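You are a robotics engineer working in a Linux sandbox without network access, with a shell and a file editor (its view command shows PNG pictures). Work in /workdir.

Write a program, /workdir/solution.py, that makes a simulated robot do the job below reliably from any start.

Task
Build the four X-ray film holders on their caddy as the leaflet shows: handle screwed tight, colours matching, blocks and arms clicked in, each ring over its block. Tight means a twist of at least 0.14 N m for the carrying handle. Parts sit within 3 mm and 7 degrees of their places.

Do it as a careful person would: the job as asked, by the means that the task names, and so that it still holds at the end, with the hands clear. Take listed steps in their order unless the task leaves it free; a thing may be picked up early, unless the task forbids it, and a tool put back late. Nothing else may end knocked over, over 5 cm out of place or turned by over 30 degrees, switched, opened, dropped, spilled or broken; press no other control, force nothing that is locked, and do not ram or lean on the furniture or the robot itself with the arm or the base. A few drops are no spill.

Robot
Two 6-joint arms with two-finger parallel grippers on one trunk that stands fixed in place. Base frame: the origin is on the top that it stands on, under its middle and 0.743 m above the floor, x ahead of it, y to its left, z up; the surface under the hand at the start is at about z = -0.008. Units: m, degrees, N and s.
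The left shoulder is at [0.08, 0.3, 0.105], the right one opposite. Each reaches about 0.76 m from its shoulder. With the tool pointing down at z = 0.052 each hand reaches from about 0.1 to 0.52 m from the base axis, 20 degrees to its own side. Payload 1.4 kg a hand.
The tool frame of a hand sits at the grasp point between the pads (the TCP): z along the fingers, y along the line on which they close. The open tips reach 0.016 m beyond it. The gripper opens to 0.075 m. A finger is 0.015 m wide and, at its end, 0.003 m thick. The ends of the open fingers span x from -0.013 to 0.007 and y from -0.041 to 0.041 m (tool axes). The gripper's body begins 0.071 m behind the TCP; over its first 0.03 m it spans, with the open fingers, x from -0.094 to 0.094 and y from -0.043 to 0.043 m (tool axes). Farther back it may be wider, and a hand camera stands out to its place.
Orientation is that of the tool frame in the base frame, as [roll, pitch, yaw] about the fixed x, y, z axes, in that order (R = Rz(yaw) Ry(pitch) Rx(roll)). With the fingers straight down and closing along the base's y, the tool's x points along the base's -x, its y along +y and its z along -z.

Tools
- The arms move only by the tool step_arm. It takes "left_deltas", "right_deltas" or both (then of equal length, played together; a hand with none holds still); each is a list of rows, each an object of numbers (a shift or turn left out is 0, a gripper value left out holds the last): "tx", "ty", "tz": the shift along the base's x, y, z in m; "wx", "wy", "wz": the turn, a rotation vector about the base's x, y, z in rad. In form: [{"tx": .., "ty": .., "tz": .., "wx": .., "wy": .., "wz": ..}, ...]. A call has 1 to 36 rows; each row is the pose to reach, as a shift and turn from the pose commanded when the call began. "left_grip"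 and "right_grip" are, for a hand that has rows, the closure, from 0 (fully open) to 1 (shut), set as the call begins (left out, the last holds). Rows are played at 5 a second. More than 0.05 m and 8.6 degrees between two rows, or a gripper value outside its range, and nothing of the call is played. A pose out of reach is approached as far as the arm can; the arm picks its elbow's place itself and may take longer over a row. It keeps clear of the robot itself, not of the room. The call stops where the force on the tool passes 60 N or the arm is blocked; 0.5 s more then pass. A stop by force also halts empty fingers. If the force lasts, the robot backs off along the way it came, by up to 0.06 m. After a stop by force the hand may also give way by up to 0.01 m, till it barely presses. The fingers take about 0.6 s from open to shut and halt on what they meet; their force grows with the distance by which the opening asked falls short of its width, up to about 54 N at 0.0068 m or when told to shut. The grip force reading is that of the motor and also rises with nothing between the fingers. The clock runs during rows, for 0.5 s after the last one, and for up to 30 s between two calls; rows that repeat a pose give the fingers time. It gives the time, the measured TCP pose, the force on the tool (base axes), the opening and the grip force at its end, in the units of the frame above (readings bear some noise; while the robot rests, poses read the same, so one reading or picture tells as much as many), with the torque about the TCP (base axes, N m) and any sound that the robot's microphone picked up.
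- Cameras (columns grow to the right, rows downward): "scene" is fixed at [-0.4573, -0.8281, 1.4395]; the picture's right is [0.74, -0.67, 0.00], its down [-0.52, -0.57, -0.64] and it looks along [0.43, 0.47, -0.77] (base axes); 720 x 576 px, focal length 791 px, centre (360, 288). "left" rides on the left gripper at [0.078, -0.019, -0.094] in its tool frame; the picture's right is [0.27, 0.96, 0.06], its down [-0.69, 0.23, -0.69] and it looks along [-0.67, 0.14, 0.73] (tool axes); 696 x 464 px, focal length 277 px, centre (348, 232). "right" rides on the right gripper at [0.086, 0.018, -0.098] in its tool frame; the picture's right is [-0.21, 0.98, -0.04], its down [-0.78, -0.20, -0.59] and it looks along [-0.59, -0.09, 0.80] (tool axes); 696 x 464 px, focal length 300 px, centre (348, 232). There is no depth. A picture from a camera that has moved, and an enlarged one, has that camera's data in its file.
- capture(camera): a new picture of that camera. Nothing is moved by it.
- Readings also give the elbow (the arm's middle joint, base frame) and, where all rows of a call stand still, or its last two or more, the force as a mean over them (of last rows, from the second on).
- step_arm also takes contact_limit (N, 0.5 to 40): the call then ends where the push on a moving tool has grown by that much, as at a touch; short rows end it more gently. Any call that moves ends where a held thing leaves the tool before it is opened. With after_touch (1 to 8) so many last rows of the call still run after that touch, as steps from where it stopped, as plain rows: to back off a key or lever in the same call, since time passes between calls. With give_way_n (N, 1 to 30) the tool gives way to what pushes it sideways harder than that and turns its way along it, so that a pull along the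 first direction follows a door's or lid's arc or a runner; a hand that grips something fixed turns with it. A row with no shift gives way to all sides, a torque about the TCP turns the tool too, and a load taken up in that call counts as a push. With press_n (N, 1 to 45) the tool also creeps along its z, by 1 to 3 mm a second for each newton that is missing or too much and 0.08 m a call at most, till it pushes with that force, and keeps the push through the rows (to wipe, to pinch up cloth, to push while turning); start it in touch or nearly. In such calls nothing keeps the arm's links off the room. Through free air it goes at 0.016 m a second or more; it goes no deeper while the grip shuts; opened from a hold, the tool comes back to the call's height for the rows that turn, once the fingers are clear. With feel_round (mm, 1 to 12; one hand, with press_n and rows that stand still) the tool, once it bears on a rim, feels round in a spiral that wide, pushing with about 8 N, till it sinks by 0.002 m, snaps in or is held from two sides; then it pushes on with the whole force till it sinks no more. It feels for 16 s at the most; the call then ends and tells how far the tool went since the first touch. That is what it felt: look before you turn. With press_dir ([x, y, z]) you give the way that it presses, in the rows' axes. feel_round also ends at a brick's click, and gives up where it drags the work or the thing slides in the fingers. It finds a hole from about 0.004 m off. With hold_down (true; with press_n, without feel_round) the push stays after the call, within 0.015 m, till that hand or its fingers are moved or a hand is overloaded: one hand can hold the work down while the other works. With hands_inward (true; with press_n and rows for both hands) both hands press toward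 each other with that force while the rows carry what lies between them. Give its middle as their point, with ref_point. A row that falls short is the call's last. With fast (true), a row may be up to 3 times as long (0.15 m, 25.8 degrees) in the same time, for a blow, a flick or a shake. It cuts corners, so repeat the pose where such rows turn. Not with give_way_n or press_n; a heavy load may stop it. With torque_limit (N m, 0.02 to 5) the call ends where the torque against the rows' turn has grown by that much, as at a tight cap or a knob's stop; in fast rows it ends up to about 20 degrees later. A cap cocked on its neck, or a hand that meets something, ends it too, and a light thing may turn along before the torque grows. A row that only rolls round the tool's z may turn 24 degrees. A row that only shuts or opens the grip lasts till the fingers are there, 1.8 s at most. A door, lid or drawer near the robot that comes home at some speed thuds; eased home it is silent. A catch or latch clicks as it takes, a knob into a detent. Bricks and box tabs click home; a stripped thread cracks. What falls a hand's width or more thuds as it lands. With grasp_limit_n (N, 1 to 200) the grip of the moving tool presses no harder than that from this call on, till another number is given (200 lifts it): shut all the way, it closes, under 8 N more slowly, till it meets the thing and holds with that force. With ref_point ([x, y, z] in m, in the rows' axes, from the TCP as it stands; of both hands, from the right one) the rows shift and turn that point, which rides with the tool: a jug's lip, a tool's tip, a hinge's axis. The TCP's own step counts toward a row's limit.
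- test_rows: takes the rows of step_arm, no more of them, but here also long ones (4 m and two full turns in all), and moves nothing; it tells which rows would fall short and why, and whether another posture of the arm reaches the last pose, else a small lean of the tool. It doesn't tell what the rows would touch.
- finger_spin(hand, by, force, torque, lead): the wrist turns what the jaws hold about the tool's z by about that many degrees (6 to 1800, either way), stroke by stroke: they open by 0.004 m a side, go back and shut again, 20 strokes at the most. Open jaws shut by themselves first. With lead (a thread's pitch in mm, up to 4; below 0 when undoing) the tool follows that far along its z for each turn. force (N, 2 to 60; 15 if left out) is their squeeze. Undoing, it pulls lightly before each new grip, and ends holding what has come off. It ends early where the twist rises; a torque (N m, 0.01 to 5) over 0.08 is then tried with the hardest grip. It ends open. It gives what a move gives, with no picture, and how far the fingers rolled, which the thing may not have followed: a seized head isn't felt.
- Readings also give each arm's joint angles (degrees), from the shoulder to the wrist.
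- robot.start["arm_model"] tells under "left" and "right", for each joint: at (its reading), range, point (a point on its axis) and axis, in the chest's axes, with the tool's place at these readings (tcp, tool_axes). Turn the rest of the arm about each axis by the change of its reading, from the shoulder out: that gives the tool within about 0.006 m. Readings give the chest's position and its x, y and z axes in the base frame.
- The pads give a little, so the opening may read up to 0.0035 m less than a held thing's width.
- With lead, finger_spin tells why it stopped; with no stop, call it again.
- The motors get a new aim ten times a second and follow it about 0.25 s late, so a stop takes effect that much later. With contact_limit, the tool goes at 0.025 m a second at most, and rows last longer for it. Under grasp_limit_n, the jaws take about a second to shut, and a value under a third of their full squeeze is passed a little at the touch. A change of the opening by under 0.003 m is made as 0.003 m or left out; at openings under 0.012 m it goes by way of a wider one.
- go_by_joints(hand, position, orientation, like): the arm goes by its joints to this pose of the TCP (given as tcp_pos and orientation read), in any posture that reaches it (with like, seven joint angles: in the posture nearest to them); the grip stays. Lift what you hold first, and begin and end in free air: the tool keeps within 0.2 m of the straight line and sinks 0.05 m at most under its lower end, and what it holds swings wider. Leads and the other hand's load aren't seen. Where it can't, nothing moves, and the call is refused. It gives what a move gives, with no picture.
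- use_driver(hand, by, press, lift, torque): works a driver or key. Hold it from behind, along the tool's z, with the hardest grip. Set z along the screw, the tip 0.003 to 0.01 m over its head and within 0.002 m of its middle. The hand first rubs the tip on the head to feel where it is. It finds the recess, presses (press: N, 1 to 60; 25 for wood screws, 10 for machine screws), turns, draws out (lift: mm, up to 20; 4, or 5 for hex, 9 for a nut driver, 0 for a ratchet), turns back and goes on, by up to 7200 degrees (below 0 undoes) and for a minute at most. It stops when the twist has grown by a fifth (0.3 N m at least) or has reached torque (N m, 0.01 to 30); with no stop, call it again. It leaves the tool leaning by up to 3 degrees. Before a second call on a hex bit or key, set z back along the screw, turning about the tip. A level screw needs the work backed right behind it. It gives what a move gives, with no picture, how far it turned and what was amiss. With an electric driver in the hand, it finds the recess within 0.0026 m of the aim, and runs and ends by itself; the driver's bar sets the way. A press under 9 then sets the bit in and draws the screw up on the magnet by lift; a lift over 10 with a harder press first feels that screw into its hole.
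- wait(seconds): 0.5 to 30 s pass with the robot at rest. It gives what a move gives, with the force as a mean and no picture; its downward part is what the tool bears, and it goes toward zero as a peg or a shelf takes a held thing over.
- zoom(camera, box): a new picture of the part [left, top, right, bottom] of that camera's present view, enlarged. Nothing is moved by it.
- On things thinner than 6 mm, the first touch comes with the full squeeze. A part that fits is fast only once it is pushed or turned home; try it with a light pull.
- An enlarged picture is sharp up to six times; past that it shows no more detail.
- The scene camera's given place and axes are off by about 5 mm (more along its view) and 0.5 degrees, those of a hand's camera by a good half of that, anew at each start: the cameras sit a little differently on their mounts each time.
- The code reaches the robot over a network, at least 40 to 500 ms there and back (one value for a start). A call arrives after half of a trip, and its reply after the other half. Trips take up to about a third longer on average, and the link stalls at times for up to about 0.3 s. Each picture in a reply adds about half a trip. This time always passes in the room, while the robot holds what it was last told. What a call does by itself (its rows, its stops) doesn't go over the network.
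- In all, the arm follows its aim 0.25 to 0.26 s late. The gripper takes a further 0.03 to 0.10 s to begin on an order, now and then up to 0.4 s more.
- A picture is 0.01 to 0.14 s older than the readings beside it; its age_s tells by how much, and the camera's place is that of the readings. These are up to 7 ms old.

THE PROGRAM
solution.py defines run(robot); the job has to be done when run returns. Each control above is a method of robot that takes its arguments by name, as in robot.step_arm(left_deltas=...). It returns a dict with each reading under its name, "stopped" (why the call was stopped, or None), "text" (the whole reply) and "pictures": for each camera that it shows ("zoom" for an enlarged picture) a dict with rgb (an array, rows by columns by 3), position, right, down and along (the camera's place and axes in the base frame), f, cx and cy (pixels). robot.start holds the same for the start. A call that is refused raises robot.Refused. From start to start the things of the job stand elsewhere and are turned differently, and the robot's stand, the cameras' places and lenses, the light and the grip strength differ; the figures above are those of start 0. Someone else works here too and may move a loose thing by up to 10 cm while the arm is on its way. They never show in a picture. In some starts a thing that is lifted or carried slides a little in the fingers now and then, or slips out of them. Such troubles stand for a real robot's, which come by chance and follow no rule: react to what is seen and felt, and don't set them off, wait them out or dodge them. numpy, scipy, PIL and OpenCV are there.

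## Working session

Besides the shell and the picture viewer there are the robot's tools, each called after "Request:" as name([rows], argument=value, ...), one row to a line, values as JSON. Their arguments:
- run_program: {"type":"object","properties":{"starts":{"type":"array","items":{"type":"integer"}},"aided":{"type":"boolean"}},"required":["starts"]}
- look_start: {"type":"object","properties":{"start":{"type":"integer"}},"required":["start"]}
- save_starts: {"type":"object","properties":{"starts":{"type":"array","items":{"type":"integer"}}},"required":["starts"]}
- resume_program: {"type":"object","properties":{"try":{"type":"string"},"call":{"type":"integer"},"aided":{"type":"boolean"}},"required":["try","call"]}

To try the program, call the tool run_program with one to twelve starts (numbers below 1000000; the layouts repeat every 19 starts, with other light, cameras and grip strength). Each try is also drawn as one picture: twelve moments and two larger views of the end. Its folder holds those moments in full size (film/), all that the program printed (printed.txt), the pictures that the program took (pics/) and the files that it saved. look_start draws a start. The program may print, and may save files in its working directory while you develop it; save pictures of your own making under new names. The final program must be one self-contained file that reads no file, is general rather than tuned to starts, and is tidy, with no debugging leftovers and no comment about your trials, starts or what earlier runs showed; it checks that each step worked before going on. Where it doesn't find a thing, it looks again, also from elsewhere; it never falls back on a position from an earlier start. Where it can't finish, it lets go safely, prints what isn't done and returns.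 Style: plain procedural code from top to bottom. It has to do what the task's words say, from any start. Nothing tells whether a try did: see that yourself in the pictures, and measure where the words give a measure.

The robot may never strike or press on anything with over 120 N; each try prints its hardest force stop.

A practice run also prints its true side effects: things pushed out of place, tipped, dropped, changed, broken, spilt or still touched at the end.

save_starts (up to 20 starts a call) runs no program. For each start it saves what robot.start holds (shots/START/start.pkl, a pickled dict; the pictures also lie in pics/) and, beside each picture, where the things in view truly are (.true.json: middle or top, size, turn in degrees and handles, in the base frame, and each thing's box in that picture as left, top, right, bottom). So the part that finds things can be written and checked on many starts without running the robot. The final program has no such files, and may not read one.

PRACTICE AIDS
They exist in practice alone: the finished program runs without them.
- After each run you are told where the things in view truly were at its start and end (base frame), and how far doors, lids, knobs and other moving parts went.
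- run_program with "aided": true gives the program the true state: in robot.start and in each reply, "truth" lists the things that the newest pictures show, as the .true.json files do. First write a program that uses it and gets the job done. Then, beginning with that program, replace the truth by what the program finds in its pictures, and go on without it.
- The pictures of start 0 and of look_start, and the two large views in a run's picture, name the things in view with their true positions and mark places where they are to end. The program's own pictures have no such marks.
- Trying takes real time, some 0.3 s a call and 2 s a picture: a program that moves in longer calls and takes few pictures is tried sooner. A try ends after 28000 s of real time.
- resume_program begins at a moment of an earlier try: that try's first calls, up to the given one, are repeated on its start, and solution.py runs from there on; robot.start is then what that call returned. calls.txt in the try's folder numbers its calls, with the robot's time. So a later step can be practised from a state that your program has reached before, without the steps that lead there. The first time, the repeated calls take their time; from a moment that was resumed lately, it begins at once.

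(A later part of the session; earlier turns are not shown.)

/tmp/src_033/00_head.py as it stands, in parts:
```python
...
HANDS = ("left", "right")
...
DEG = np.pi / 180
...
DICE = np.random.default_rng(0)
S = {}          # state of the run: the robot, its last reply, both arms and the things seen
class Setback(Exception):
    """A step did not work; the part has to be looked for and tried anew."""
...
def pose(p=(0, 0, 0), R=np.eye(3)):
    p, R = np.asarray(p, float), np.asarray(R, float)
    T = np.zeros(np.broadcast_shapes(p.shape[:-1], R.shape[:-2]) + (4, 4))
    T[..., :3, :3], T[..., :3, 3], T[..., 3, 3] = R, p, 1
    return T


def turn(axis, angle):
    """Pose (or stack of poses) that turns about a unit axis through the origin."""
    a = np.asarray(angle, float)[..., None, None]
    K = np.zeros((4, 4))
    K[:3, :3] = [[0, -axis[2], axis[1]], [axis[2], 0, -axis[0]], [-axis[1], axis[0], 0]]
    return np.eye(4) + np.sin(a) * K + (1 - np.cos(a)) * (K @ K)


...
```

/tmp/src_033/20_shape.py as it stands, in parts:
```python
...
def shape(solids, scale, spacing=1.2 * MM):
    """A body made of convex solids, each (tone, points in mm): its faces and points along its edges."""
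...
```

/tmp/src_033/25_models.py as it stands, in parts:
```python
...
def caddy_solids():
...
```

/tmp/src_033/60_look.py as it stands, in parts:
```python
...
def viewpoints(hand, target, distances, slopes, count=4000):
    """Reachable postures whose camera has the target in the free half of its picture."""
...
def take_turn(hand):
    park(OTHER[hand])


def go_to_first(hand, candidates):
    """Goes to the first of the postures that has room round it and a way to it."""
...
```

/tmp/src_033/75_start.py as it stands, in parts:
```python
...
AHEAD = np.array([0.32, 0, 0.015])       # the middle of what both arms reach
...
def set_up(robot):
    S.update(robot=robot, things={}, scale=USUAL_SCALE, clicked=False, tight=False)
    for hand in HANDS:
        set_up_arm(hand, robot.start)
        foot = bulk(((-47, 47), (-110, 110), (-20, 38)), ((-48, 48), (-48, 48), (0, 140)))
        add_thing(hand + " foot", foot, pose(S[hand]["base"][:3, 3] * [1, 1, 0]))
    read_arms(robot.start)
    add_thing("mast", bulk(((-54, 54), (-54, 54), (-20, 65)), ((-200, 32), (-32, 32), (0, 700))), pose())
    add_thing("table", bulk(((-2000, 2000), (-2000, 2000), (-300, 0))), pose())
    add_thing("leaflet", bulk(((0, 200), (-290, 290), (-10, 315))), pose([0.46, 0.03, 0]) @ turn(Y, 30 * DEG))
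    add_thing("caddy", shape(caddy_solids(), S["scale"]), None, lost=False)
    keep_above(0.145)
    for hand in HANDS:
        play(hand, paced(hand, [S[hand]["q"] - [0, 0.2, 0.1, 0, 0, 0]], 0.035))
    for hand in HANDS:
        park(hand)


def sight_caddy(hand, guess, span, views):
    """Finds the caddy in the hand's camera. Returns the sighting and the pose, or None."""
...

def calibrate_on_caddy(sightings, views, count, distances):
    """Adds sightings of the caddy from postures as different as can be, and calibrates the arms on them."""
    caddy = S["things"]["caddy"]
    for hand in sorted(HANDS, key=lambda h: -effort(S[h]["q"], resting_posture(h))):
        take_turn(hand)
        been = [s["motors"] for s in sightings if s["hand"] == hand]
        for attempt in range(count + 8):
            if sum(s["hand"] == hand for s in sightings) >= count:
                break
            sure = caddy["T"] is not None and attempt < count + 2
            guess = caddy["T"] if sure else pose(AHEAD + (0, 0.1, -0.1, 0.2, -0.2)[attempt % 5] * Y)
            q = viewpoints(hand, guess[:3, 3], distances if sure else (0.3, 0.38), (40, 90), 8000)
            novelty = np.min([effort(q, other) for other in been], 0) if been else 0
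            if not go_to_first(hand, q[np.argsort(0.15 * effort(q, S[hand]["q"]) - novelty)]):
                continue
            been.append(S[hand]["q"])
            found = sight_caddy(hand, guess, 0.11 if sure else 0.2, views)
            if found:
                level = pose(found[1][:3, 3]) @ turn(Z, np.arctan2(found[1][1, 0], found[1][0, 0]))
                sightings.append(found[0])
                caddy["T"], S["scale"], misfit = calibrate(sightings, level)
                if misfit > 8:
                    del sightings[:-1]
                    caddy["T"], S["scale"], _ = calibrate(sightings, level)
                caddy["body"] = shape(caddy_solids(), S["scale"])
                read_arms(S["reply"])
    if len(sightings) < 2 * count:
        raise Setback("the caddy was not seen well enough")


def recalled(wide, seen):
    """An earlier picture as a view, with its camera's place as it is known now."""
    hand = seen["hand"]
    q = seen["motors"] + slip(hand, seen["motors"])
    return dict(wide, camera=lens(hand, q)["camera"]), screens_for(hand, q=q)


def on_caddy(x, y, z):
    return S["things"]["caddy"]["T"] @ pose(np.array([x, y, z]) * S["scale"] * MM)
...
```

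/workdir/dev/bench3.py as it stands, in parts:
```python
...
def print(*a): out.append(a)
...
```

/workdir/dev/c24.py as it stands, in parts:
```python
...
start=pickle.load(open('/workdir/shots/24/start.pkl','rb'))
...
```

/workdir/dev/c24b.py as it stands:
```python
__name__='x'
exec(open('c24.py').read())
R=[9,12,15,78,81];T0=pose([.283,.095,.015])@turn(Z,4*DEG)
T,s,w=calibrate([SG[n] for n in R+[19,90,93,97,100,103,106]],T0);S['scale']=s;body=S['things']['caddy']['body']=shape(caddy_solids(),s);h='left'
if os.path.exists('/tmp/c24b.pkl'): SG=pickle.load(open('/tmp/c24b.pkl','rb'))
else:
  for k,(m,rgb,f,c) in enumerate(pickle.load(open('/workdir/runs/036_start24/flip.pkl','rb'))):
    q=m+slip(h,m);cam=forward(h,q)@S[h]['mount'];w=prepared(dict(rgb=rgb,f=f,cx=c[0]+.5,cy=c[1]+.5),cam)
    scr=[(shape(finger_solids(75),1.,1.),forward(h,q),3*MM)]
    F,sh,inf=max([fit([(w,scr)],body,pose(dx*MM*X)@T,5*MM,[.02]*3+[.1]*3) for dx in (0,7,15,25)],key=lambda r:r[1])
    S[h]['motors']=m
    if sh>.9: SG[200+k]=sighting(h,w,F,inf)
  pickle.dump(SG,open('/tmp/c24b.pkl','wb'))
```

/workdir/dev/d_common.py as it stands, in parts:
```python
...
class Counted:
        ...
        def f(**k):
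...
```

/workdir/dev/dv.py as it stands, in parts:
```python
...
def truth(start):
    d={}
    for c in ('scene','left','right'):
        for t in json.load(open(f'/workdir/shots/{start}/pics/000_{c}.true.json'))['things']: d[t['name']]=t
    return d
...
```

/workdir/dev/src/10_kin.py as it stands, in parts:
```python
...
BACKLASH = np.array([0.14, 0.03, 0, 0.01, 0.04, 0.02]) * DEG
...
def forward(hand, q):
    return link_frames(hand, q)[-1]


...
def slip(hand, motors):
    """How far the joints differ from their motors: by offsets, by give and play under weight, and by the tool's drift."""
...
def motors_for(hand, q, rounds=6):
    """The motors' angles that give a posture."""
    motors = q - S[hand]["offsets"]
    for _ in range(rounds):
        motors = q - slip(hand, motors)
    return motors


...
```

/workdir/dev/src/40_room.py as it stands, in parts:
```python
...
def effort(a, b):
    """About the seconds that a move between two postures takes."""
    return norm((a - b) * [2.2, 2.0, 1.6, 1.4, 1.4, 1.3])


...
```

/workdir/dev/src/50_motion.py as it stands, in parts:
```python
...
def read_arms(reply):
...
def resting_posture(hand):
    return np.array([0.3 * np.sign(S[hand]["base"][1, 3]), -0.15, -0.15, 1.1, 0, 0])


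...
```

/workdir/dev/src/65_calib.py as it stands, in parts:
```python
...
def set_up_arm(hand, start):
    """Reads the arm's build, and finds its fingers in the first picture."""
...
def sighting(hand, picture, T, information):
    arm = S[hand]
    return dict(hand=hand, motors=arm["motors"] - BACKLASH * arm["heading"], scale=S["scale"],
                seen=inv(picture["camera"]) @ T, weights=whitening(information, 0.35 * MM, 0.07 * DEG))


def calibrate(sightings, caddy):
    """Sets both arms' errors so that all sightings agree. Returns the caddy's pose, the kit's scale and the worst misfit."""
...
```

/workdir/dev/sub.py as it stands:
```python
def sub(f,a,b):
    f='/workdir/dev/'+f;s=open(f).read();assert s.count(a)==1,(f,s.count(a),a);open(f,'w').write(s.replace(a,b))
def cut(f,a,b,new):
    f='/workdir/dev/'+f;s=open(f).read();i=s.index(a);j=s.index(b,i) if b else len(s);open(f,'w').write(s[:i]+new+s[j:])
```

```bash
cd /workdir/dev && python3 - <<'EOF'
from sub import *
cut('src/75_start.py','def calibrate_on_caddy','def recalled','''def calibrate_on_caddy(sightings, views, count, distances):
    """Adds sightings of the caddy from postures as different as can be, and calibrates the arms on them.

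    One sighting that disagrees is dropped. Two in a row mean that the caddy has moved, so the older ones are dropped.
    """
    caddy, tolerance, doubted = S["things"]["caddy"], 8, False
    for hand in 2 * sorted(HANDS, key=lambda h: -effort(S[h]["q"], resting_posture(h))):
        been = [s["motors"] for s in sightings if s["hand"] == hand]
        for attempt in range(count + 8):
            if sum(s["hand"] == hand for s in sightings) >= count:
                break
            take_turn(hand)
            sure = caddy["T"] is not None and attempt < count + 2
            guess = caddy["T"] if sure else pose(AHEAD + (0, 0.1, -0.1, 0.2, -0.2)[attempt % 5] * Y)
            q = viewpoints(hand, guess[:3, 3], distances if sure else (0.3, 0.38), (40, 90), 8000)
            novelty = np.min([effort(q, other) for other in been], 0) if been else 0
            if not go_to_first(hand, q[np.argsort(0.15 * effort(q, S[hand]["q"]) - novelty)]):
                continue
            been.append(S[hand]["q"])
            found = sight_caddy(hand, guess, 0.11 if sure else 0.2, views)
            if found:
                level = pose(found[1][:3, 3]) @ turn(Z, np.arctan2(found[1][1, 0], found[1][0, 0]))
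                sightings.append(found[0])
                caddy["T"], S["scale"], misfit = calibrate(sightings, level)
                print("   calib", hand, len(sightings), misfit, S[hand]["drift"] * 1000)
                if misfit > tolerance:
                    sightings[:] = sightings[-1:] if doubted else sightings[:-1]
                    caddy["T"], S["scale"], _ = calibrate(sightings, level)
                    tolerance, doubted = 1.25 * tolerance, not doubted
                else:
                    doubted = False
                caddy["body"] = shape(caddy_solids(), S["scale"])
                read_arms(S["reply"])
    if len(sightings) < 2 * count:
        raise Setback("the caddy was not seen well enough")


''')
sub('src/75_start.py','pose([0.46, 0.03, 0])','pose([0.445, 0.03, 0])')
EOF
cat > c24d.py <<'EOF'
exec(open('/workdir/dev/c24b.py').read())
A=pickle.load(open('/workdir/dev/cal.pkl','rb'));SETS={24:(list(SG.values()),{h:dict(S[h]) for h in HANDS})}
for st in A:
    D=A[st];s0=pickle.load(open(f'/workdir/shots/{st}/start.pkl','rb'));S['scale']=D['s'];L=[]
    for h in HANDS: set_up_arm(h,s0)
    for e in D['LOG']:
        h=e['h'];S[h].update(motors=e['motors'],heading=np.sign(e['motors']-e['before']));L.append(sighting(h,dict(camera=e['cam']),e['T'],e['I']))
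    SETS[st]=(L,{h:dict(S[h]) for h in HANDS})
FL=[f[0] for f in pickle.load(open('/workdir/runs/036_start24/flip.pkl','rb'))]
for n,s_ in SG.items():
    hist=[resting_posture('left')]+FL[:n-199] if n>=200 else [r[3] for r in rec if r[0]<n and r[1]==s_['hand']];hd=np.zeros(6)
    for a,b in zip(hist,hist[1:]): hd=np.clip(hd+(b-a)/(.5*DEG),-1,1)
    s_['motors']=s_['motors']-BACKLASH*hd
for st,(L,arms) in SETS.items():
    t=time.time();S.update({h:dict(arms[h]) for h in HANDS});T,s,w=calibrate(L,pose([.33,.05,.014]));c=truth(st)['holder caddy']
    print('%d: %.0f/%d worst %.1f %s %.1fs'%(st,(S['res']**2).sum(),6*len(L),w,((T[:3,3]-(c['centre'][:2]+[c['foot_top_z'][0]+.015*s]))*1000).round(),time.time()-t))
    for k,h in enumerate(HANDS):
        print('  ',h,S[h]['drift']*1000,S['res'][24*k:24*k+24].round(1))
        lo,hi=S[h]['limits'];m=DICE.uniform(lo,hi,(20000,6));q=m+slip(h,m);T=forward(h,q);ok=(T[:,2,3]>0)&(T[:,2,2]<0)&(T[:,0,3]>.1)&(T[:,2,3]<.35)
        print('     conv',*(np.percentile(np.abs(motors_for(h,q[ok],r)-m[ok]).max(1)/DEG,[50,90,99,100]) for r in (1,6)))
EOF
python3 c24d.py; cat src/95_main.py
```

```text
24: 369/246 worst 3.9 [-2. -0.  1.] 1.5s
   left [28.98 -0.05 -5.98] [-0.8 -0.7  2.1 -1.3 -0.2 -0.   0.1 -0.2  0.4  0.  -1.2 -0.2  1.2 -0.9  0.4  2.8 -1.6  0.1 -0.  -0.6  0.4 -0.9  0.8  0.1]
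     conv [ 0.92  1.91  4.1  17.19] [0.   0.   0.05 6.67]
   right [-15.44  -3.34   3.8 ] [-0.2  0.7  0.6  0.8  0.  -0.   0.9  0.1 -0.4 -0.9 -0.7 -0.  -0.4  0.1  0.2 -1.6  1.4  0.7 -0.   0.1  0.3  0.5 -0.1  0. ]
     conv [0.39 1.24 3.08 8.24] [0.   0.   0.   0.07]
0: 162/312 worst 3.9 [ 0.  0. -0.] 1.1s
   left [-12.64  -1.63   2.55] [ 0.2 -0.1 -0.1  0.5  0.5 -0.  -0.3  0.   1.1 -0.1 -1.8  0.2 -0.2 -0.7  0.  -1.4  0.2  1.2  0.  -0.3  0.1  0.3  0.3 -0. ]
     conv [0.26 1.02 2.36 5.35] [0.   0.   0.   0.09]
   right [-0.07  1.54 -0.72] [ 0.   0.2 -0.   0.2 -1.5 -0.  -0.4  0.4  1.1 -0.9 -0.2 -0.4  0.3  0.3  1.1 -0.4 -0.3 -0.8  0.  -0.4  0.2 -0.3  0.  -0. ]
     conv [0.01 0.03 0.06 0.09] [0. 0. 0. 0.]
3: 140/312 worst 2.8 [ 1. -0. -0.] 1.9s
   left [-5.35 -0.38  0.2 ] [ 0.1 -0.2 -0.1 -0.3  0.1  0.   0.6  0.3 -0.8  0.2  0.  -0.1  0.1 -0.1  0.1 -0.7  0.1 -0.3  0.   0.6  0.5  0.2  0.   0. ]
     conv [0.04 0.23 0.5  0.88] [0. 0. 0. 0.]
   right [-2.49  0.31 -0.39] [ 0.2 -0.   0.1  0.1  0.5  0.   0.9 -0.2 -0.9 -0.2 -0.8 -0.1 -0.  -0.6 -0.4 -0.3  0.2 -0.6  0.   0.   0.5 -0.4  0.2  0. ]
     conv [0.01 0.05 0.12 0.24] [0. 0. 0. 0.]
8: 251/312 worst 5.4 [-1. -1. -2.] 1.8s
   left [ 6.97 -2.91 -0.78] [-0.3  0.  -0.4 -1.  -0.7 -0.  -0.3  0.3  0.4 -0.3  0.6  0.1 -0.5  0.5  1.1  0.3  0.7  1.4 -0.   0.4 -0.2  0.2  0.2 -0.1]
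     conv [0.11 0.47 1.09 2.02] [0. 0. 0. 0.]
   right [15.28  0.74 -4.26] [-0.4 -0.6  0.   1.  -0.3 -0.  -0.8 -0.9  0.1 -0.6 -0.1  0.1  0.8  0.3  0.   1.4 -1.1 -0.   0.   0.6  0.1  0.5 -0.5 -0. ]
     conv [0.4  1.17 2.49 6.45] [0.   0.   0.   0.07]
14: 201/312 worst 3.0 [-1. -1. -1.] 1.4s
   left [ 8.69 -0.33 -1.39] [-0.4 -0.7 -0.1 -0.1 -0.1 -0.   0.8  0.7 -0.7  0.9 -0.1 -0.1  0.3 -0.6  0.4  0.6 -0.8  0.6 -0.  -0.5 -1.  -1.3 -0.7  0. ]
     conv [0.15 0.59 1.41 2.79] [0. 0. 0. 0.]
   right [10.79 -2.38 -2.49] [ 0.2 -0.1 -0.1 -0.8  0.5  0.  -1.  -0.4  0.2  0.7 -0.2 -0.2 -0.2 -0.  -0.6  1.   1.  -0.4  0.   0.   0.3 -0.2 -0.1 -0. ]
     conv [0.23 0.84 1.82 3.98] [0.   0.   0.   0.03]
# ---------------------------------------------------------------- the job

def search_for(part):
    """Looks for a part: where it last was, in its seat if it was close to that, and then all over the table."""
    spots, views = table_spots(0.03), []
    likely = [part["last"]] if "last" in part else []
    last = place(likely[0], part["body"]["middle"]) if likely else S["things"]["board"]["T"][:3, 3]
    if likely and 4 * MM < norm((likely[0] - seat_of(part))[:3, 3]) < 0.1:
        likely = [seat_of(part)] + likely
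    interest = 0.02 + np.exp(-(norm((spots - last)[:, :2]) / 0.12) ** 2)
    keep_above(0.145 if part["kind"] == "handle" else 0.05)
    try:
        for look in range(-len(likely), 16):
            if look < 0:
                inspect(part, likely[look])
            else:
                survey(nearer_hand(last) if look % 8 < 4 else OTHER[nearer_hand(last)], spots, interest, 1, views, look > 0)
            if part["kind"] == "handle" and look > 0 and look % 2:
                near = [spot for spot in table_spots(0.005) if norm((spot - last)[:2]) < 0.15 + 0.02 * look]
                fallen = spun(turn(X, np.array([82, 89, 97]) * DEG), 6)
                find_handle(views[-4:], np.array(near), [pose()] if look < 3 else [*part["lying"], *fallen])
            if part["T"] is not None:
                return
    finally:
        keep_above(None)
    raise Setback("the %s was not found" % part["name"])


def in_its_seat(part, T):
    seat = seat_of(part)
    miss = place(T, nose_of(part)) - place(seat, nose_of(part))
    angle = norm(T[:3, 2] - seat[:3, 2]) if part["kind"] == "handle" else norm(offset(T, seat)[3:])
    return norm(miss[:2]) < 3.5 * MM and miss[2] < (7 if part["kind"] == "handle" else 3.5) * MM and angle < 10 * DEG


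def is_fast(part):
    """Whether the part in work has been screwed tight or has clicked in."""
    return S["tight"] if part["kind"] == "handle" else S["clicked"] and part["kind"] != "ring"


def mount(hand, part):
    """Puts a held part on its seat, makes it fast if that can be done as it is held, and lets go."""
    seat = insert(hand, part)
    if part["kind"] == "handle":
        screw_tight(hand, part)
    else:
        lower_home(hand, seat)
    if part["kind"] == "block":
        press_home(hand, 3 * MM * Z)
    if part["kind"] == "arm":
        press_home(hand, 3 * MM * Z, (8, 13))
    let_go(hand, entry_of(part) + HOVER)
    part["T"] = seat_of(part)
    if part["kind"] == "handle":
        find_work(hand, [photograph(hand)])
    elif part["kind"] != "block" and not is_fast(part):
        look_again(hand, part, 0.4)
        print("   seat", offset(part["T"], seat_of(part)) * U6)


def screw_on(part):
    """Takes hold of the handle where it already sits on the stud, and tightens it."""
    costs = mounting_costs(part)
    if np.isinf(costs).all():
        raise Setback("the handle can't be held on its stud")
    h, g = np.unravel_index((costs + DICE.uniform(0, 0.3, costs.shape)).argmin(), costs.shape)
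    part["T"] = pose(part["T"][:3, 3], seat_of(part)[:3, :3])
    take_hold(HANDS[h], part, part["grasps"][0][g], part["grasps"][1][g])
    screw_tight(HANDS[h], part)
    let_go(HANDS[h], HOVER)


def find_new_way(part):
    """Looks closely at a part that can't be taken as it seems to lie, and pushes it elsewhere if that doesn't help."""
    tried, part["failures"] = len(part["failures"]), []
    lose(part)
    inspect(part, part["last"])
    if part["T"] is not None and (tried or plan_move(part) is None):
        sweep(part)


def move_on(part):
    """Makes the next move of a part toward its seat."""
    move = plan_move(part) if len(part["failures"]) < 3 else None
    if move is None:
        return find_new_way(part)
    hand, grasp, width, stop = move
    print("  plan", hand, gdesc(part, grasp, width, stop))
    part["failures"].append((hand, grasp))
    take_hold(hand, part, grasp, width)
    shift(hand, (HOVER + entry_of(part) * (part["kind"] == "arm")) * Z, 6 * MM)
    check_grip(hand)
    if stop is None:
        mount(hand, part)
    elif stop["stand"]:
        S["things"][stop["stand"]]["quarter"] = inv(S["things"][stop["stand"]]["T"]) @ stop["release"]
        lower_home(hand, insert(hand, part, stop["stand"]))
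        let_go(hand, entry_of(part) + HOVER)
        part["T"] = stop["rest"]
    else:
        put_down(hand, part, stop["release"], stop["rest"])
    part["failures"].pop()


def grips(hand):
    return S[hand]["opening"] > 2 * MM and S["reply"][hand + "_grasp_force"] > 7


def get_rid_of(hand, part):
    """Leaves a held part in its seat if it is there, and otherwise puts it down at a free place."""
    part["width"] = S[hand]["opening"] + MM
    if is_fast(part) or in_its_seat(part, held_pose(hand)):
        let_go(hand, HOVER)
    else:
        back_off(hand, moving_balls(hand), HOVER)
        put_down(hand, part, *plan_release(hand, part))


def free_hands():
    """After a setback: puts down what a hand still holds, notes what it has lost, and lifts it clear."""
    for hand in HANDS:
        for _ in range(3):
            try:
                if S[hand]["held"] and grips(hand):
                    get_rid_of(hand, S[hand]["held"])
            except Setback as setback:
                print(setback)
        if S[hand]["held"]:
            S[hand]["held"].update(T=None, last=held_pose(hand))
            S[hand]["held"] = None
        if grips(hand):
            set_jaws(hand, S[hand]["opening"] + 2 * SPARE)
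        back_off(hand, moving_balls(hand))


def fit_part(part):
    """Brings a part to its seat and makes it fast. Tells whether that worked."""
    presses, S["clicked"] = 0, False
    for _ in range(20):
        checkpoint(part["name"])
        try:
            if is_fast(part):
                part.update(mounted=True, T=seat_of(part))
            if S["things"]["caddy"]["lost"]:
                search_work()
            if part["mounted"]:
                return True
            if part["T"] is None:
                search_for(part)
            if not in_its_seat(part, part["T"]) or presses == 2:
                presses = 0
                move_on(part)
            elif part["kind"] == "ring":
                part.update(mounted=True, T=seat_of(part))
            elif part["kind"] == "handle":
                screw_on(part)
            else:
                press_with_tips(part)
                presses += 1
        except Setback as setback:
            print("SETBACK", setback)
            free_hands()
    return False


def build():
    for name in ORDER:
        part = S["things"][name]
        print("  begin", name)
        if not fit_part(part):
            raise Setback("the %s could not be fitted" % name)
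        print("The", name, {"handle": "is screwed tight.", "ring": "rests on its collar."}.get(part["kind"], "has clicked in."))


def run(robot):
    try:
        set_up(robot)
        take_stock()
        build()
    except Setback as setback:
        print("Gave up because", setback)
        print("Not fitted:", ", ".join(ORDER[len(mounted_parts()):]))
    for hand in HANDS * 2:
        try:
            park(hand)
        except Setback as setback:
            print(setback)
```

```bash
cd /workdir/dev && ./fin /tmp/final_check.py && ./mk d_full.py && cat d_full.py chk sb
```

```text
unused globals set()
2298 lines, longest 133
def main(robot):
    _real_run(Counted(robot))
_real_run=run
_ts=take_stock
def take_stock():
    _ts();checkpoint('stock');print('missing',[p['name'] for p in missing_parts()])
_fh=free_hands;_sb=[]
def free_hands():
    _sb.append((S['reply']['clock'],len(mounted_parts())))
    same=[t for t,n in _sb if n==_sb[-1][1]]
    if len(same)>7 or same[-1]-same[0]>450: raise RuntimeError('dev stop')
    _fh()
#!/bin/sh
# short outcome of runs: snaps, mounted, clock
for d in /workdir/runs/$1*; do echo "$(basename $d) snaps $(grep -c "heard.*snap" $d/log.txt) plans $(grep -c ' plan ' $d/log.txt) setbacks $(grep -c SETBACK $d/log.txt) last: $(grep -E '^ *[0-9]+ +[0-9]+ +[0-9]+ +begin .*$' $d/log.txt | tail -n1 | tr -s ' ')"; done
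#!/bin/sh
# setbacks of runs
for d in /workdir/runs/$1*; do echo "# $(basename $d) $(tail -n1 $d/log.txt | cut -c1-14)"; grep -E 'SETBACK|!!|tight|loose|missing \[.+\]|Error|Not done|^ *[0-9]+ +[0-9]+ +[0-9]+ (the|no|there) ' $d/log.txt | grep -v -E "torque grew|\{'heard': 'snap'|\{'stops so" | sed -E 's/^ *[0-9]+ +[0-9]+ +//; s/SETBACK /S:/; s/the //g' | tr -s ' ' | cut -c1-90 | awk '{c=$1;$1="";if($0==p){printf ",%s",c}else{printf "\n%s @%s",$0,c};p=$0}END{print ""}' | tail -n +2; done
```

Request:
run_program(starts=[24,47,49,51,53,54,200,201,202,203,204,214], aided=true)

```text
start 24: the program ran to its end; ended at 1326 s after 652 calls; force stops 0; side effects: none; picture: runs/037_start24/film.png
truly, at the start (base frame, m): blue aiming ring middle [0.374, 0.466, 0.005], turned 58.0 degrees; yellow aiming ring middle [0.403, -0.318, 0.005], turned -104.0 degrees; red aiming ring middle [0.173, 0.41, 0.005], turned 7.0 degrees; green aiming ring middle [0.241, -0.365, 0.002], turned 109.0 degrees; carrying handle middle [0.36, 0.23, 0.064], turned -149.0 degrees; blue aiming arm middle [0.405, 0.342, 0.005], turned -153.0 degrees; yellow bite block middle [0.183, -0.113, 0.014], turned 42.0 degrees; yellow aiming arm middle [0.438, -0.197, 0.005], turned -34.0 degrees; red bite block middle [0.123, 0.117, 0.011], turned -75.0 degrees; red aiming arm middle [0.248, 0.229, 0.005], turned 85.0 degrees; green aiming arm middle [0.279, -0.048, 0.005], turned -121.0 degrees; holder caddy middle [0.29, 0.095, 0.011], turned -86.0 degrees; leaflet middle [0.546, 0.085, 0.123], turned -86.0 degrees; film holder work board middle [0.292, 0.067, 0.002], turned -86.0 degrees
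truly, at the end (base frame, m): blue aiming ring middle [0.333, 0.163, 0.099], turned 94.0 degrees; yellow aiming ring middle [0.343, 0.034, 0.099], turned -86.0 degrees; red aiming ring middle [0.241, 0.157, 0.099], turned 94.0 degrees; green aiming ring middle [0.25, 0.028, 0.099], turned -86.0 degrees; carrying handle middle [0.292, 0.095, 0.078], turned 94.0 degrees; blue bite block middle [0.334, 0.153, 0.028], turned -86.0 degrees; blue aiming arm middle [0.332, 0.18, 0.085], turned -86.0 degrees; yellow bite block middle [0.342, 0.044, 0.028], turned -86.0 degrees; yellow aiming arm middle [0.344, 0.017, 0.085], turned -86.0 degrees; red bite block middle [0.241, 0.147, 0.028], turned -86.0 degrees; red aiming arm middle [0.239, 0.174, 0.085], turned -86.0 degrees; green bite block middle [0.249, 0.038, 0.028], turned -86.0 degrees; green aiming arm middle [0.251, 0.011, 0.085], turned -86.0 degrees; leaflet middle [0.546, 0.085, 0.123], turned -86.0 degrees; holder caddy middle [0.292, 0.095, 0.011], turned -86.0 degrees

start 47: the program ran to its end; ended at 1361 s after 700 calls; force stops 0; side effects: none; picture: runs/037_start47/film.png
truly, at the start (base frame, m): blue aiming ring middle [0.503, 0.325, 0.005], turned -84.0 degrees; yellow aiming ring middle [0.381, -0.367, 0.007], turned 168.0 degrees; red aiming ring middle [0.279, 0.353, 0.007], turned 95.0 degrees; green aiming ring middle [0.184, -0.421, 0.005], turned 109.0 degrees; carrying handle middle [0.391, 0.136, 0.065], turned -102.0 degrees; blue bite block middle [0.203, 0.305, 0.011], turned -179.0 degrees; blue aiming arm middle [0.428, 0.365, 0.006], turned -176.0 degrees; yellow bite block middle [0.201, 0.207, 0.015], turned -136.0 degrees; yellow aiming arm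 middle [0.364, -0.422, 0.005], turned 21.0 degrees; red bite block middle [0.299, -0.213, 0.015], turned -175.0 degrees; red aiming arm middle [0.402, 0.209, 0.007], turned -174.0 degrees; green bite block middle [0.193, -0.209, 0.015], turned -63.0 degrees; green aiming arm middle [0.29, -0.305, 0.007], turned 104.0 degrees; leaflet middle [0.592, -0.071, 0.124], turned -94.0 degrees; film holder work board middle [0.33, -0.026, 0.003], turned -93.0 degrees; holder caddy middle [0.331, 0.001, 0.012], turned -93.0 degrees
truly, at the end (base frame, m): blue aiming ring middle [0.38, 0.064, 0.1], turned 87.0 degrees; yellow aiming ring middle [0.374, -0.064, 0.1], turned -93.0 degrees; red aiming ring middle [0.287, 0.068, 0.1], turned 87.0 degrees; green aiming ring middle [0.281, -0.059, 0.1], turned -93.0 degrees; carrying handle middle [0.331, 0.002, 0.079], turned 71.0 degrees; blue bite block middle [0.379, 0.054, 0.029], turned -93.0 degrees; blue aiming arm middle [0.381, 0.081, 0.085], turned -93.0 degrees; yellow bite block middle [0.375, -0.054, 0.029], turned -92.0 degrees; yellow aiming arm middle [0.373, -0.081, 0.085], turned -93.0 degrees; red bite block middle [0.287, 0.059, 0.029], turned -92.0 degrees; red aiming arm middle [0.288, 0.085, 0.085], turned -93.0 degrees; green bite block middle [0.282, -0.05, 0.029], turned -93.0 degrees; green aiming arm middle [0.281, -0.076, 0.085], turned -93.0 degrees; leaflet middle [0.592, -0.071, 0.124], turned -94.0 degrees

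start 49: the program ran to its end; ended at 1334 s after 660 calls; force stops 0; side effects: none; picture: runs/037_start49/film.png
truly, at the start (base frame, m): blue aiming ring middle [0.515, 0.286, 0.007], turned -91.0 degrees; yellow aiming ring middle [0.381, -0.402, 0.006], turned 68.0 degrees; red aiming ring middle [0.256, 0.397, 0.0], turned 11.0 degrees; green aiming ring middle [0.192, -0.347, 0.005], turned 63.0 degrees; carrying handle middle [0.432, 0.134, 0.062], turned -52.0 degrees; blue bite block middle [0.284, 0.231, 0.012], turned -150.0 degrees; blue aiming arm middle [0.429, 0.336, 0.007], turned -177.0 degrees; yellow bite block middle [0.263, -0.181, 0.016], turned 96.0 degrees; yellow aiming arm middle [0.461, -0.412, 0.004], turned -14.0 degrees; red bite block middle [0.226, 0.278, 0.014], turned -120.0 degrees; red aiming arm middle [0.391, 0.208, 0.013], turned -86.0 degrees; green bite block middle [0.323, -0.283, 0.016], turned 163.0 degrees; green aiming arm middle [0.496, -0.279, 0.005], turned -40.0 degrees; film holder work board middle [0.363, -0.016, 0.004], turned -92.0 degrees; holder caddy middle [0.364, 0.01, 0.013], turned -92.0 degrees; leaflet middle [0.618, -0.027, 0.126], turned -92.0 degrees
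truly, at the end (base frame, m): blue aiming ring middle [0.412, 0.069, 0.096], turned 87.0 degrees; yellow aiming ring middle [0.405, -0.052, 0.096], turned -93.0 degrees; red aiming ring middle [0.325, 0.074, 0.096], turned 87.0 degrees; green aiming ring middle [0.318, -0.047, 0.096], turned -94.0 degrees; carrying handle middle [0.365, 0.011, 0.075], turned -11.0 degrees; blue bite block middle [0.412, 0.06, 0.029], turned -93.0 degrees; blue aiming arm middle [0.414, 0.085, 0.082], turned -93.0 degrees; yellow bite block middle [0.406, -0.043, 0.029], turned -94.0 degrees; yellow aiming arm middle [0.405, -0.068, 0.082], turned -93.0 degrees; red bite block middle [0.324, 0.065, 0.029], turned -93.0 degrees; red aiming arm middle [0.326, 0.09, 0.082], turned -93.0 degrees; green bite block middle [0.318, -0.038, 0.029], turned -93.0 degrees; green aiming arm middle [0.317, -0.063, 0.082], turned -94.0 degrees

start 51: the program ran to its end; ended at 1492 s after 687 calls; force stops 0; side effects: none; picture: runs/037_start51/film.png
truly, at the start (base frame, m): blue aiming ring middle [0.426, 0.309, 0.007], turned -51.0 degrees; yellow aiming ring middle [0.356, -0.379, 0.007], turned -66.0 degrees; green aiming ring middle [0.186, -0.363, 0.007], turned -49.0 degrees; carrying handle middle [0.444, 0.108, 0.063], turned -160.0 degrees; blue bite block middle [0.327, -0.247, 0.011], turned 180.0 degrees; blue aiming arm middle [0.339, 0.325, 0.005], turned 2.0 degrees; yellow bite block middle [0.288, 0.182, 0.015], turned -58.0 degrees; yellow aiming arm middle [0.42, -0.344, 0.007], turned -176.0 degrees; red bite block middle [0.243, -0.2, 0.015], turned -33.0 degrees; red aiming arm middle [0.403, 0.205, 0.017], turned 87.0 degrees; green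 bite block middle [0.304, 0.265, 0.015], turned 144.0 degrees; green aiming arm middle [0.308, -0.166, 0.007], turned -130.0 degrees; film holder work board middle [0.355, -0.043, 0.003], turned -96.0 degrees; holder caddy middle [0.358, -0.016, 0.012], turned -96.0 degrees; leaflet middle [0.609, -0.068, 0.125], turned -96.0 degrees
truly, at the end (base frame, m): blue aiming ring middle [0.409, 0.041, 0.097], turned 84.0 degrees; yellow aiming ring middle [0.397, -0.083, 0.097], turned -96.0 degrees; red aiming ring middle [0.32, 0.049, 0.097], turned 84.0 degrees; carrying handle middle [0.358, -0.017, 0.076], turned -62.0 degrees; blue bite block middle [0.408, 0.031, 0.029], turned -95.0 degrees; blue aiming arm middle [0.41, 0.057, 0.083], turned -96.0 degrees; yellow bite block middle [0.398, -0.073, 0.029], turned -95.0 degrees; yellow aiming arm middle [0.395, -0.099, 0.083], turned -96.0 degrees; red bite block middle [0.318, 0.04, 0.029], turned -96.0 degrees; red aiming arm middle [0.321, 0.066, 0.083], turned -96.0 degrees; green aiming arm middle [0.305, -0.091, 0.083], turned -97.0 degrees

start 53: the program ran to its end; ended at 1355 s after 677 calls; force stops 0; side effects: none; picture: runs/037_start53/film.png
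truly, at the start (base frame, m): blue aiming ring middle [0.326, -0.207, 0.011], turned 37.0 degrees; yellow aiming ring middle [0.438, 0.5, 0.011], turned -43.0 degrees; red aiming ring middle [0.236, 0.459, 0.011], turned 87.0 degrees; green aiming ring middle [0.218, -0.292, 0.008], turned 44.0 degrees; carrying handle middle [0.394, 0.292, 0.068], turned 86.0 degrees; blue bite block middle [0.265, 0.38, 0.015], turned 45.0 degrees; blue aiming arm middle [0.395, 0.324, 0.02], turned 113.0 degrees; yellow bite block middle [0.476, -0.295, 0.016], turned -22.0 degrees; yellow aiming arm middle [0.395, -0.144, 0.017], turned -102.0 degrees; red bite block middle [0.147, 0.192, 0.012], turned -120.0 degrees; red aiming arm middle [0.33, 0.33, 0.011], turned 18.0 degrees; green bite block middle [0.134, -0.082, 0.012], turned -5.0 degrees; green aiming arm middle [0.507, -0.145, 0.008], turned -179.0 degrees; holder caddy middle [0.357, 0.139, 0.016], turned -90.0 degrees; film holder work board middle [0.357, 0.112, 0.007], turned -90.0 degrees; leaflet middle [0.626, 0.126, 0.129], turned -90.0 degrees
truly, at the end (base frame, m): blue aiming ring middle [0.403, 0.202, 0.103], turned 90.0 degrees; yellow aiming ring middle [0.403, 0.075, 0.103], turned -90.0 degrees; red aiming ring middle [0.311, 0.202, 0.103], turned 90.0 degrees; green aiming ring middle [0.312, 0.075, 0.103], turned -89.0 degrees; carrying handle middle [0.357, 0.138, 0.082], turned -24.0 degrees; blue bite block middle [0.403, 0.192, 0.033], turned -90.0 degrees; blue aiming arm middle [0.403, 0.219, 0.089], turned -90.0 degrees; yellow bite block middle [0.403, 0.085, 0.033], turned -90.0 degrees; yellow aiming arm middle [0.403, 0.058, 0.089], turned -90.0 degrees; red bite block middle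 [0.311, 0.192, 0.033], turned -90.0 degrees; red aiming arm middle [0.311, 0.218, 0.089], turned -90.0 degrees; green bite block middle [0.312, 0.084, 0.033], turned -90.0 degrees; green aiming arm middle [0.312, 0.058, 0.089], turned -89.0 degrees; holder caddy middle [0.357, 0.138, 0.016], turned -90.0 degrees; film holder work board middle [0.357, 0.112, 0.007], turned -90.0 degrees; leaflet middle [0.626, 0.126, 0.129], turned -90.0 degrees

start 54: the program ran to its end; ended at 1316 s after 705 calls; force stops 0; side effects: none; picture: runs/037_start54/film.png
truly, at the start (base frame, m): blue aiming ring middle [0.495, 0.268, 0.005], turned 135.0 degrees; yellow aiming ring middle [0.386, -0.473, 0.003], turned -174.0 degrees; red aiming ring middle [0.234, 0.313, 0.006], turned -47.0 degrees; green aiming ring middle [0.132, -0.464, -0.002], turned 13.0 degrees; carrying handle middle [0.396, 0.086, 0.062], turned 59.0 degrees; blue aiming arm middle [0.333, 0.271, 0.006], turned -5.0 degrees; yellow bite block middle [0.291, -0.38, 0.014], turned -109.0 degrees; yellow aiming arm middle [0.405, -0.39, 0.004], turned -77.0 degrees; red bite block middle [0.2, 0.222, 0.014], turned -124.0 degrees; red aiming arm middle [0.405, 0.306, 0.003], turned 55.0 degrees; green aiming arm middle [0.235, -0.416, 0.006], turned 62.0 degrees; film holder work board middle [0.303, -0.065, 0.002], turned -97.0 degrees; leaflet middle [0.572, -0.082, 0.124], turned -97.0 degrees; holder caddy middle [0.307, -0.039, 0.011], turned -97.0 degrees; goods tray middle [0.261, -0.406, -0.12], turned -101.0 degrees
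truly, at the end (base frame, m): blue aiming ring middle [0.364, 0.017, 0.096], turned 81.0 degrees; red aiming ring middle [0.276, 0.031, 0.096], turned 81.0 degrees; green aiming ring middle [0.256, -0.092, 0.096], turned -100.0 degrees; carrying handle middle [0.31, -0.037, 0.075], turned -29.0 degrees; blue bite block middle [0.363, 0.008, 0.028], turned -99.0 degrees; blue aiming arm middle [0.367, 0.033, 0.082], turned -99.0 degrees; yellow aiming arm middle [0.342, -0.122, 0.082], turned -100.0 degrees; red bite block middle [0.274, 0.022, 0.028], turned -99.0 degrees; red aiming arm middle [0.278, 0.047, 0.082], turned -99.0 degrees; green bite block middle [0.258, -0.082, 0.028], turned -99.0 degrees; green aiming arm middle [0.253, -0.108, 0.082], turned -100.0 degrees; leaflet middle [0.572, -0.082, 0.124], turned -97.0 degrees; goods tray middle [0.261, -0.406, -0.12], turned -101.0 degrees; film holder work board middle [0.303, -0.066, 0.002], turned -97.0 degrees

start 200: the program ran to its end; ended at 1398 s after 683 calls; force stops 0; side effects: none; picture: runs/037_start200/film.png
truly, at the start (base frame, m): blue aiming ring middle [0.192, -0.249, 0.006], turned 166.0 degrees; yellow aiming ring middle [0.357, -0.29, 0.006], turned 54.0 degrees; red aiming ring middle [0.251, 0.391, 0.006], turned 81.0 degrees; green aiming ring middle [0.38, 0.446, 0.006], turned 120.0 degrees; carrying handle middle [0.418, 0.231, 0.062], turned -75.0 degrees; blue bite block middle [0.207, 0.309, 0.002], turned 113.0 degrees; blue aiming arm middle [0.486, 0.336, 0.006], turned -131.0 degrees; yellow bite block middle [0.3, -0.157, 0.014], turned 175.0 degrees; yellow aiming arm middle [0.457, -0.238, 0.004], turned -122.0 degrees; red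 bite block middle [0.254, 0.216, 0.014], turned -8.0 degrees; red aiming arm middle [0.335, 0.347, 0.006], turned -86.0 degrees; green bite block middle [0.105, -0.022, 0.007], turned 108.0 degrees; green aiming arm middle [0.446, -0.313, -0.002], turned -95.0 degrees; holder caddy middle [0.356, 0.104, 0.011], turned -96.0 degrees; film holder work board middle [0.354, 0.078, 0.002], turned -96.0 degrees; goods tray middle [0.32, -0.271, -0.12], turned -96.0 degrees
truly, at the end (base frame, m): blue aiming ring middle [0.406, 0.16, 0.095], turned 84.0 degrees; yellow aiming ring middle [0.394, 0.037, 0.095], turned -91.0 degrees; red aiming ring middle [0.317, 0.169, 0.096], turned 84.0 degrees; green aiming ring middle [0.305, 0.046, 0.095], turned -96.0 degrees; carrying handle middle [0.355, 0.103, 0.075], turned 4.0 degrees; blue bite block middle [0.405, 0.151, 0.028], turned -96.0 degrees; blue aiming arm middle [0.408, 0.177, 0.082], turned -96.0 degrees; yellow bite block middle [0.395, 0.047, 0.028], turned -96.0 degrees; yellow aiming arm middle [0.394, 0.021, 0.082], turned -91.0 degrees; red bite block middle [0.316, 0.16, 0.028], turned -95.0 degrees; red aiming arm middle [0.319, 0.186, 0.082], turned -96.0 degrees; green bite block middle [0.306, 0.056, 0.028], turned -96.0 degrees; green aiming arm middle [0.303, 0.03, 0.082], turned -96.0 degrees; holder caddy middle [0.355, 0.103, 0.011], turned -96.0 degrees; film holder work board middle [0.354, 0.078, 0.002], turned -96.0 degrees; goods tray middle [0.32, -0.271, -0.12], turned -96.0 degrees

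start 201: the program ran to its end; ended at 1365 s after 667 calls; force stops 0; side effects: none; picture: runs/037_start201/film.png
truly, at the start (base frame, m): blue aiming ring middle [0.515, 0.286, 0.007], turned -91.0 degrees; yellow aiming ring middle [0.381, -0.402, 0.006], turned 68.0 degrees; green aiming ring middle [0.192, -0.347, 0.005], turned 63.0 degrees; carrying handle middle [0.432, 0.134, 0.062], turned -52.0 degrees; blue bite block middle [0.284, 0.231, 0.012], turned -150.0 degrees; blue aiming arm middle [0.429, 0.336, 0.007], turned -177.0 degrees; yellow bite block middle [0.263, -0.181, 0.016], turned 96.0 degrees; yellow aiming arm middle [0.462, -0.412, 0.004], turned -14.0 degrees; red bite block middle [0.226, 0.278, 0.014], turned -120.0 degrees; red aiming arm middle [0.392, 0.205, 0.013], turned -75.0 degrees; green bite block middle [0.323, -0.283, 0.016], turned 163.0 degrees; green aiming arm middle [0.496, -0.279, 0.005], turned -40.0 degrees; film holder work board middle [0.363, -0.016, 0.004], turned -92.0 degrees; holder caddy middle [0.364, 0.01, 0.013], turned -92.0 degrees; leaflet middle [0.618, -0.027, 0.126], turned -92.0 degrees
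truly, at the end (base frame, m): blue aiming ring middle [0.411, 0.068, 0.096], turned 87.0 degrees; yellow aiming ring middle [0.405, -0.053, 0.096], turned -93.0 degrees; red aiming ring middle [0.323, 0.072, 0.096], turned 87.0 degrees; green aiming ring middle [0.318, -0.049, 0.096], turned -94.0 degrees; carrying handle middle [0.364, 0.01, 0.075], turned -67.0 degrees; blue bite block middle [0.411, 0.059, 0.029], turned -92.0 degrees; blue aiming arm middle [0.412, 0.084, 0.082], turned -93.0 degrees; yellow bite block middle [0.406, -0.044, 0.029], turned -93.0 degrees; yellow aiming arm middle [0.405, -0.069, 0.082], turned -93.0 degrees; red bite block middle [0.323, 0.063, 0.029], turned -93.0 degrees; red aiming arm middle [0.324, 0.088, 0.082], turned -93.0 degrees; green bite block middle [0.318, -0.04, 0.029], turned -93.0 degrees; green aiming arm middle [0.317, -0.065, 0.082], turned -94.0 degrees

start 202: the program ran to its end; ended at 1499 s after 634 calls; force stops 0; side effects: none; picture: runs/037_start202/film.png
truly, at the start (base frame, m): blue aiming ring middle [0.485, 0.294, 0.006], turned -1.0 degrees; yellow aiming ring middle [0.473, -0.379, 0.004], turned -149.0 degrees; red aiming ring middle [0.181, 0.311, 0.005], turned 6.0 degrees; green aiming ring middle [0.223, -0.466, -0.001], turned 98.0 degrees; carrying handle middle [0.369, 0.134, 0.062], turned -81.0 degrees; blue bite block middle [0.18, 0.019, 0.008], turned -83.0 degrees; blue aiming arm middle [0.375, 0.362, 0.002], turned 44.0 degrees; yellow bite block middle [0.269, -0.244, 0.015], turned -45.0 degrees; yellow aiming arm middle [0.276, -0.278, 0.008], turned -166.0 degrees; red bite block middle [0.171, 0.136, 0.012], turned 136.0 degrees;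 red aiming arm middle [0.31, 0.204, 0.007], turned 164.0 degrees; green bite block middle [0.205, -0.187, 0.015], turned -110.0 degrees; green aiming arm middle [0.371, -0.257, 0.044], turned 130.0 degrees; film holder work board middle [0.325, -0.045, 0.004], turned -93.0 degrees; holder caddy middle [0.326, -0.018, 0.013], turned -93.0 degrees; leaflet middle [0.59, -0.039, 0.125], turned -92.0 degrees
truly, at the end (base frame, m): blue aiming ring middle [0.373, 0.041, 0.096], turned 87.0 degrees; yellow aiming ring middle [0.367, -0.081, 0.096], turned -94.0 degrees; red aiming ring middle [0.285, 0.045, 0.096], turned 88.0 degrees; green aiming ring middle [0.279, -0.077, 0.096], turned -93.0 degrees; carrying handle middle [0.326, -0.018, 0.076], turned -160.0 degrees; blue bite block middle [0.373, 0.032, 0.029], turned -93.0 degrees; blue aiming arm middle [0.374, 0.057, 0.082], turned -93.0 degrees; yellow bite block middle [0.368, -0.072, 0.029], turned -93.0 degrees; yellow aiming arm middle [0.366, -0.098, 0.082], turned -94.0 degrees; red bite block middle [0.284, 0.036, 0.029], turned -92.0 degrees; red aiming arm middle [0.285, 0.062, 0.082], turned -92.0 degrees; green bite block middle [0.279, -0.068, 0.029], turned -93.0 degrees; green aiming arm middle [0.278, -0.093, 0.082], turned -93.0 degrees

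start 203: the program ran to its end; ended at 1162 s after 611 calls; force stops 0; side effects: none; picture: runs/037_start203/film.png
truly, at the start (base frame, m): blue aiming ring middle [0.426, 0.309, 0.007], turned -51.0 degrees; yellow aiming ring middle [0.356, -0.379, 0.007], turned -66.0 degrees; red aiming ring middle [0.162, 0.121, -0.001], turned 140.0 degrees; green aiming ring middle [0.186, -0.363, 0.007], turned -49.0 degrees; carrying handle middle [0.444, 0.108, 0.063], turned -160.0 degrees; blue bite block middle [0.327, -0.247, 0.011], turned 180.0 degrees; blue aiming arm middle [0.34, 0.326, 0.005], turned 1.0 degrees; yellow bite block middle [0.288, 0.182, 0.015], turned -58.0 degrees; yellow aiming arm middle [0.42, -0.344, 0.007], turned -176.0 degrees; red bite block middle [0.243, -0.2, 0.015], turned -33.0 degrees; red aiming arm middle [0.407, 0.204, 0.017], turned 86.0 degrees; green bite block middle [0.304, 0.265, 0.015], turned 144.0 degrees; green aiming arm middle [0.308, -0.166, 0.007], turned -130.0 degrees; film holder work board middle [0.355, -0.043, 0.003], turned -96.0 degrees; holder caddy middle [0.358, -0.016, 0.012], turned -96.0 degrees; leaflet middle [0.609, -0.068, 0.125], turned -96.0 degrees
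truly, at the end (base frame, m): blue aiming ring middle [0.411, 0.04, 0.097], turned 83.0 degrees; yellow aiming ring middle [0.397, -0.084, 0.097], turned -97.0 degrees; red aiming ring middle [0.321, 0.05, 0.097], turned 84.0 degrees; green aiming ring middle [0.307, -0.073, 0.097], turned -97.0 degrees; carrying handle middle [0.359, -0.017, 0.076], turned -69.0 degrees; blue bite block middle [0.409, 0.03, 0.029], turned -96.0 degrees; blue aiming arm middle [0.412, 0.056, 0.083], turned -97.0 degrees; yellow bite block middle [0.398, -0.074, 0.029], turned -96.0 degrees; yellow aiming arm middle [0.395, -0.1, 0.083], turned -97.0 degrees; red bite block middle [0.32, 0.04, 0.029], turned -96.0 degrees; red aiming arm middle [0.323, 0.066, 0.083], turned -96.0 degrees; green bite block middle [0.308, -0.064, 0.029], turned -96.0 degrees; green aiming arm middle [0.305, -0.09, 0.083], turned -97.0 degrees

start 204: the program ran to its end; ended at 1453 s after 774 calls; force stops 0; side effects: none; picture: runs/037_start204/film.png
truly, at the start (base frame, m): blue aiming ring middle [0.425, 0.431, 0.006], turned 158.0 degrees; yellow aiming ring middle [0.443, -0.314, 0.007], turned -93.0 degrees; red aiming ring middle [0.242, 0.356, 0.009], turned 179.0 degrees; green aiming ring middle [0.192, -0.341, 0.009], turned 179.0 degrees; carrying handle middle [0.354, 0.217, 0.066], turned 68.0 degrees; blue bite block middle [0.179, 0.192, 0.014], turned 33.0 degrees; blue aiming arm middle [0.4, 0.277, 0.056], turned -2.0 degrees; yellow bite block middle [0.371, -0.282, 0.018], turned 89.0 degrees; yellow aiming arm middle [0.314, -0.291, 0.01], turned 171.0 degrees; red bite block middle [0.163, 0.253, 0.018], turned 90.0 degrees; red aiming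 arm middle [0.301, 0.275, 0.01], turned 31.0 degrees; green bite block middle [0.216, -0.204, 0.018], turned 54.0 degrees; green aiming arm middle [0.287, -0.212, 0.01], turned -27.0 degrees; holder caddy middle [0.298, 0.06, 0.015], turned -92.0 degrees; film holder work board middle [0.297, 0.033, 0.006], turned -92.0 degrees; leaflet middle [0.557, 0.016, 0.128], turned -92.0 degrees
truly, at the end (base frame, m): blue aiming ring middle [0.344, 0.121, 0.1], turned 88.0 degrees; yellow aiming ring middle [0.341, -0.003, 0.1], turned -94.0 degrees; red aiming ring middle [0.255, 0.124, 0.1], turned 89.0 degrees; green aiming ring middle [0.251, -0.001, 0.1], turned -91.0 degrees; carrying handle middle [0.298, 0.06, 0.079], turned 100.0 degrees; blue bite block middle [0.344, 0.112, 0.032], turned -92.0 degrees; blue aiming arm middle [0.345, 0.138, 0.086], turned -92.0 degrees; yellow bite block middle [0.341, 0.007, 0.032], turned -92.0 degrees; yellow aiming arm middle [0.34, -0.019, 0.086], turned -94.0 degrees; red bite block middle [0.254, 0.114, 0.032], turned -91.0 degrees; red aiming arm middle [0.255, 0.14, 0.086], turned -91.0 degrees; green bite block middle [0.251, 0.009, 0.032], turned -92.0 degrees; green aiming arm middle [0.251, -0.017, 0.086], turned -91.0 degrees; holder caddy middle [0.298, 0.06, 0.015], turned -92.0 degrees

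start 214: the program ran to its end; ended at 1313 s after 630 calls; force stops 0; side effects: none; picture: runs/037_start214/film.png
truly, at the start (base frame, m): blue aiming ring middle [0.374, 0.466, 0.005], turned 58.0 degrees; yellow aiming ring middle [0.403, -0.318, 0.005], turned -104.0 degrees; red aiming ring middle [0.173, 0.41, 0.005], turned 7.0 degrees; green aiming ring middle [0.241, -0.365, 0.002], turned 109.0 degrees; carrying handle middle [0.36, 0.23, 0.064], turned -149.0 degrees; blue bite block middle [0.191, 0.467, 0.008], turned 88.0 degrees; blue aiming arm middle [0.405, 0.342, 0.005], turned -153.0 degrees; yellow bite block middle [0.183, -0.113, 0.014], turned 42.0 degrees; yellow aiming arm middle [0.438, -0.197, 0.005], turned -35.0 degrees; red bite block middle [0.123, 0.117, 0.011], turned -75.0 degrees; red aiming arm middle [0.247, 0.229, 0.005], turned 85.0 degrees; green bite block middle [0.28, -0.13, 0.014], turned 47.0 degrees; green aiming arm middle [0.279, -0.048, 0.005], turned -122.0 degrees; holder caddy middle [0.29, 0.094, 0.011], turned -86.0 degrees; leaflet middle [0.546, 0.085, 0.123], turned -86.0 degrees; film holder work board middle [0.292, 0.067, 0.002], turned -86.0 degrees
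truly, at the end (base frame, m): blue aiming ring middle [0.333, 0.161, 0.099], turned 94.0 degrees; yellow aiming ring middle [0.341, 0.033, 0.099], turned -87.0 degrees; red aiming ring middle [0.24, 0.156, 0.099], turned 93.0 degrees; green aiming ring middle [0.248, 0.027, 0.099], turned -87.0 degrees; carrying handle middle [0.291, 0.094, 0.078], turned -86.0 degrees; blue bite block middle [0.334, 0.152, 0.028], turned -86.0 degrees; blue aiming arm middle [0.332, 0.179, 0.085], turned -86.0 degrees; yellow bite block middle [0.34, 0.043, 0.028], turned -87.0 degrees; yellow aiming arm middle [0.342, 0.015, 0.085], turned -87.0 degrees; red bite block middle [0.241, 0.146, 0.028], turned -87.0 degrees; red aiming arm middle [0.239, 0.173, 0.085], turned -87.0 degrees; green bite block middle [0.247, 0.037, 0.028], turned -86.0 degrees; green aiming arm middle [0.249, 0.01, 0.085], turned -87.0 degrees; leaflet middle [0.546, 0.085, 0.123], turned -86.0 degrees; holder caddy middle [0.291, 0.094, 0.011], turned -87.0 degrees
```

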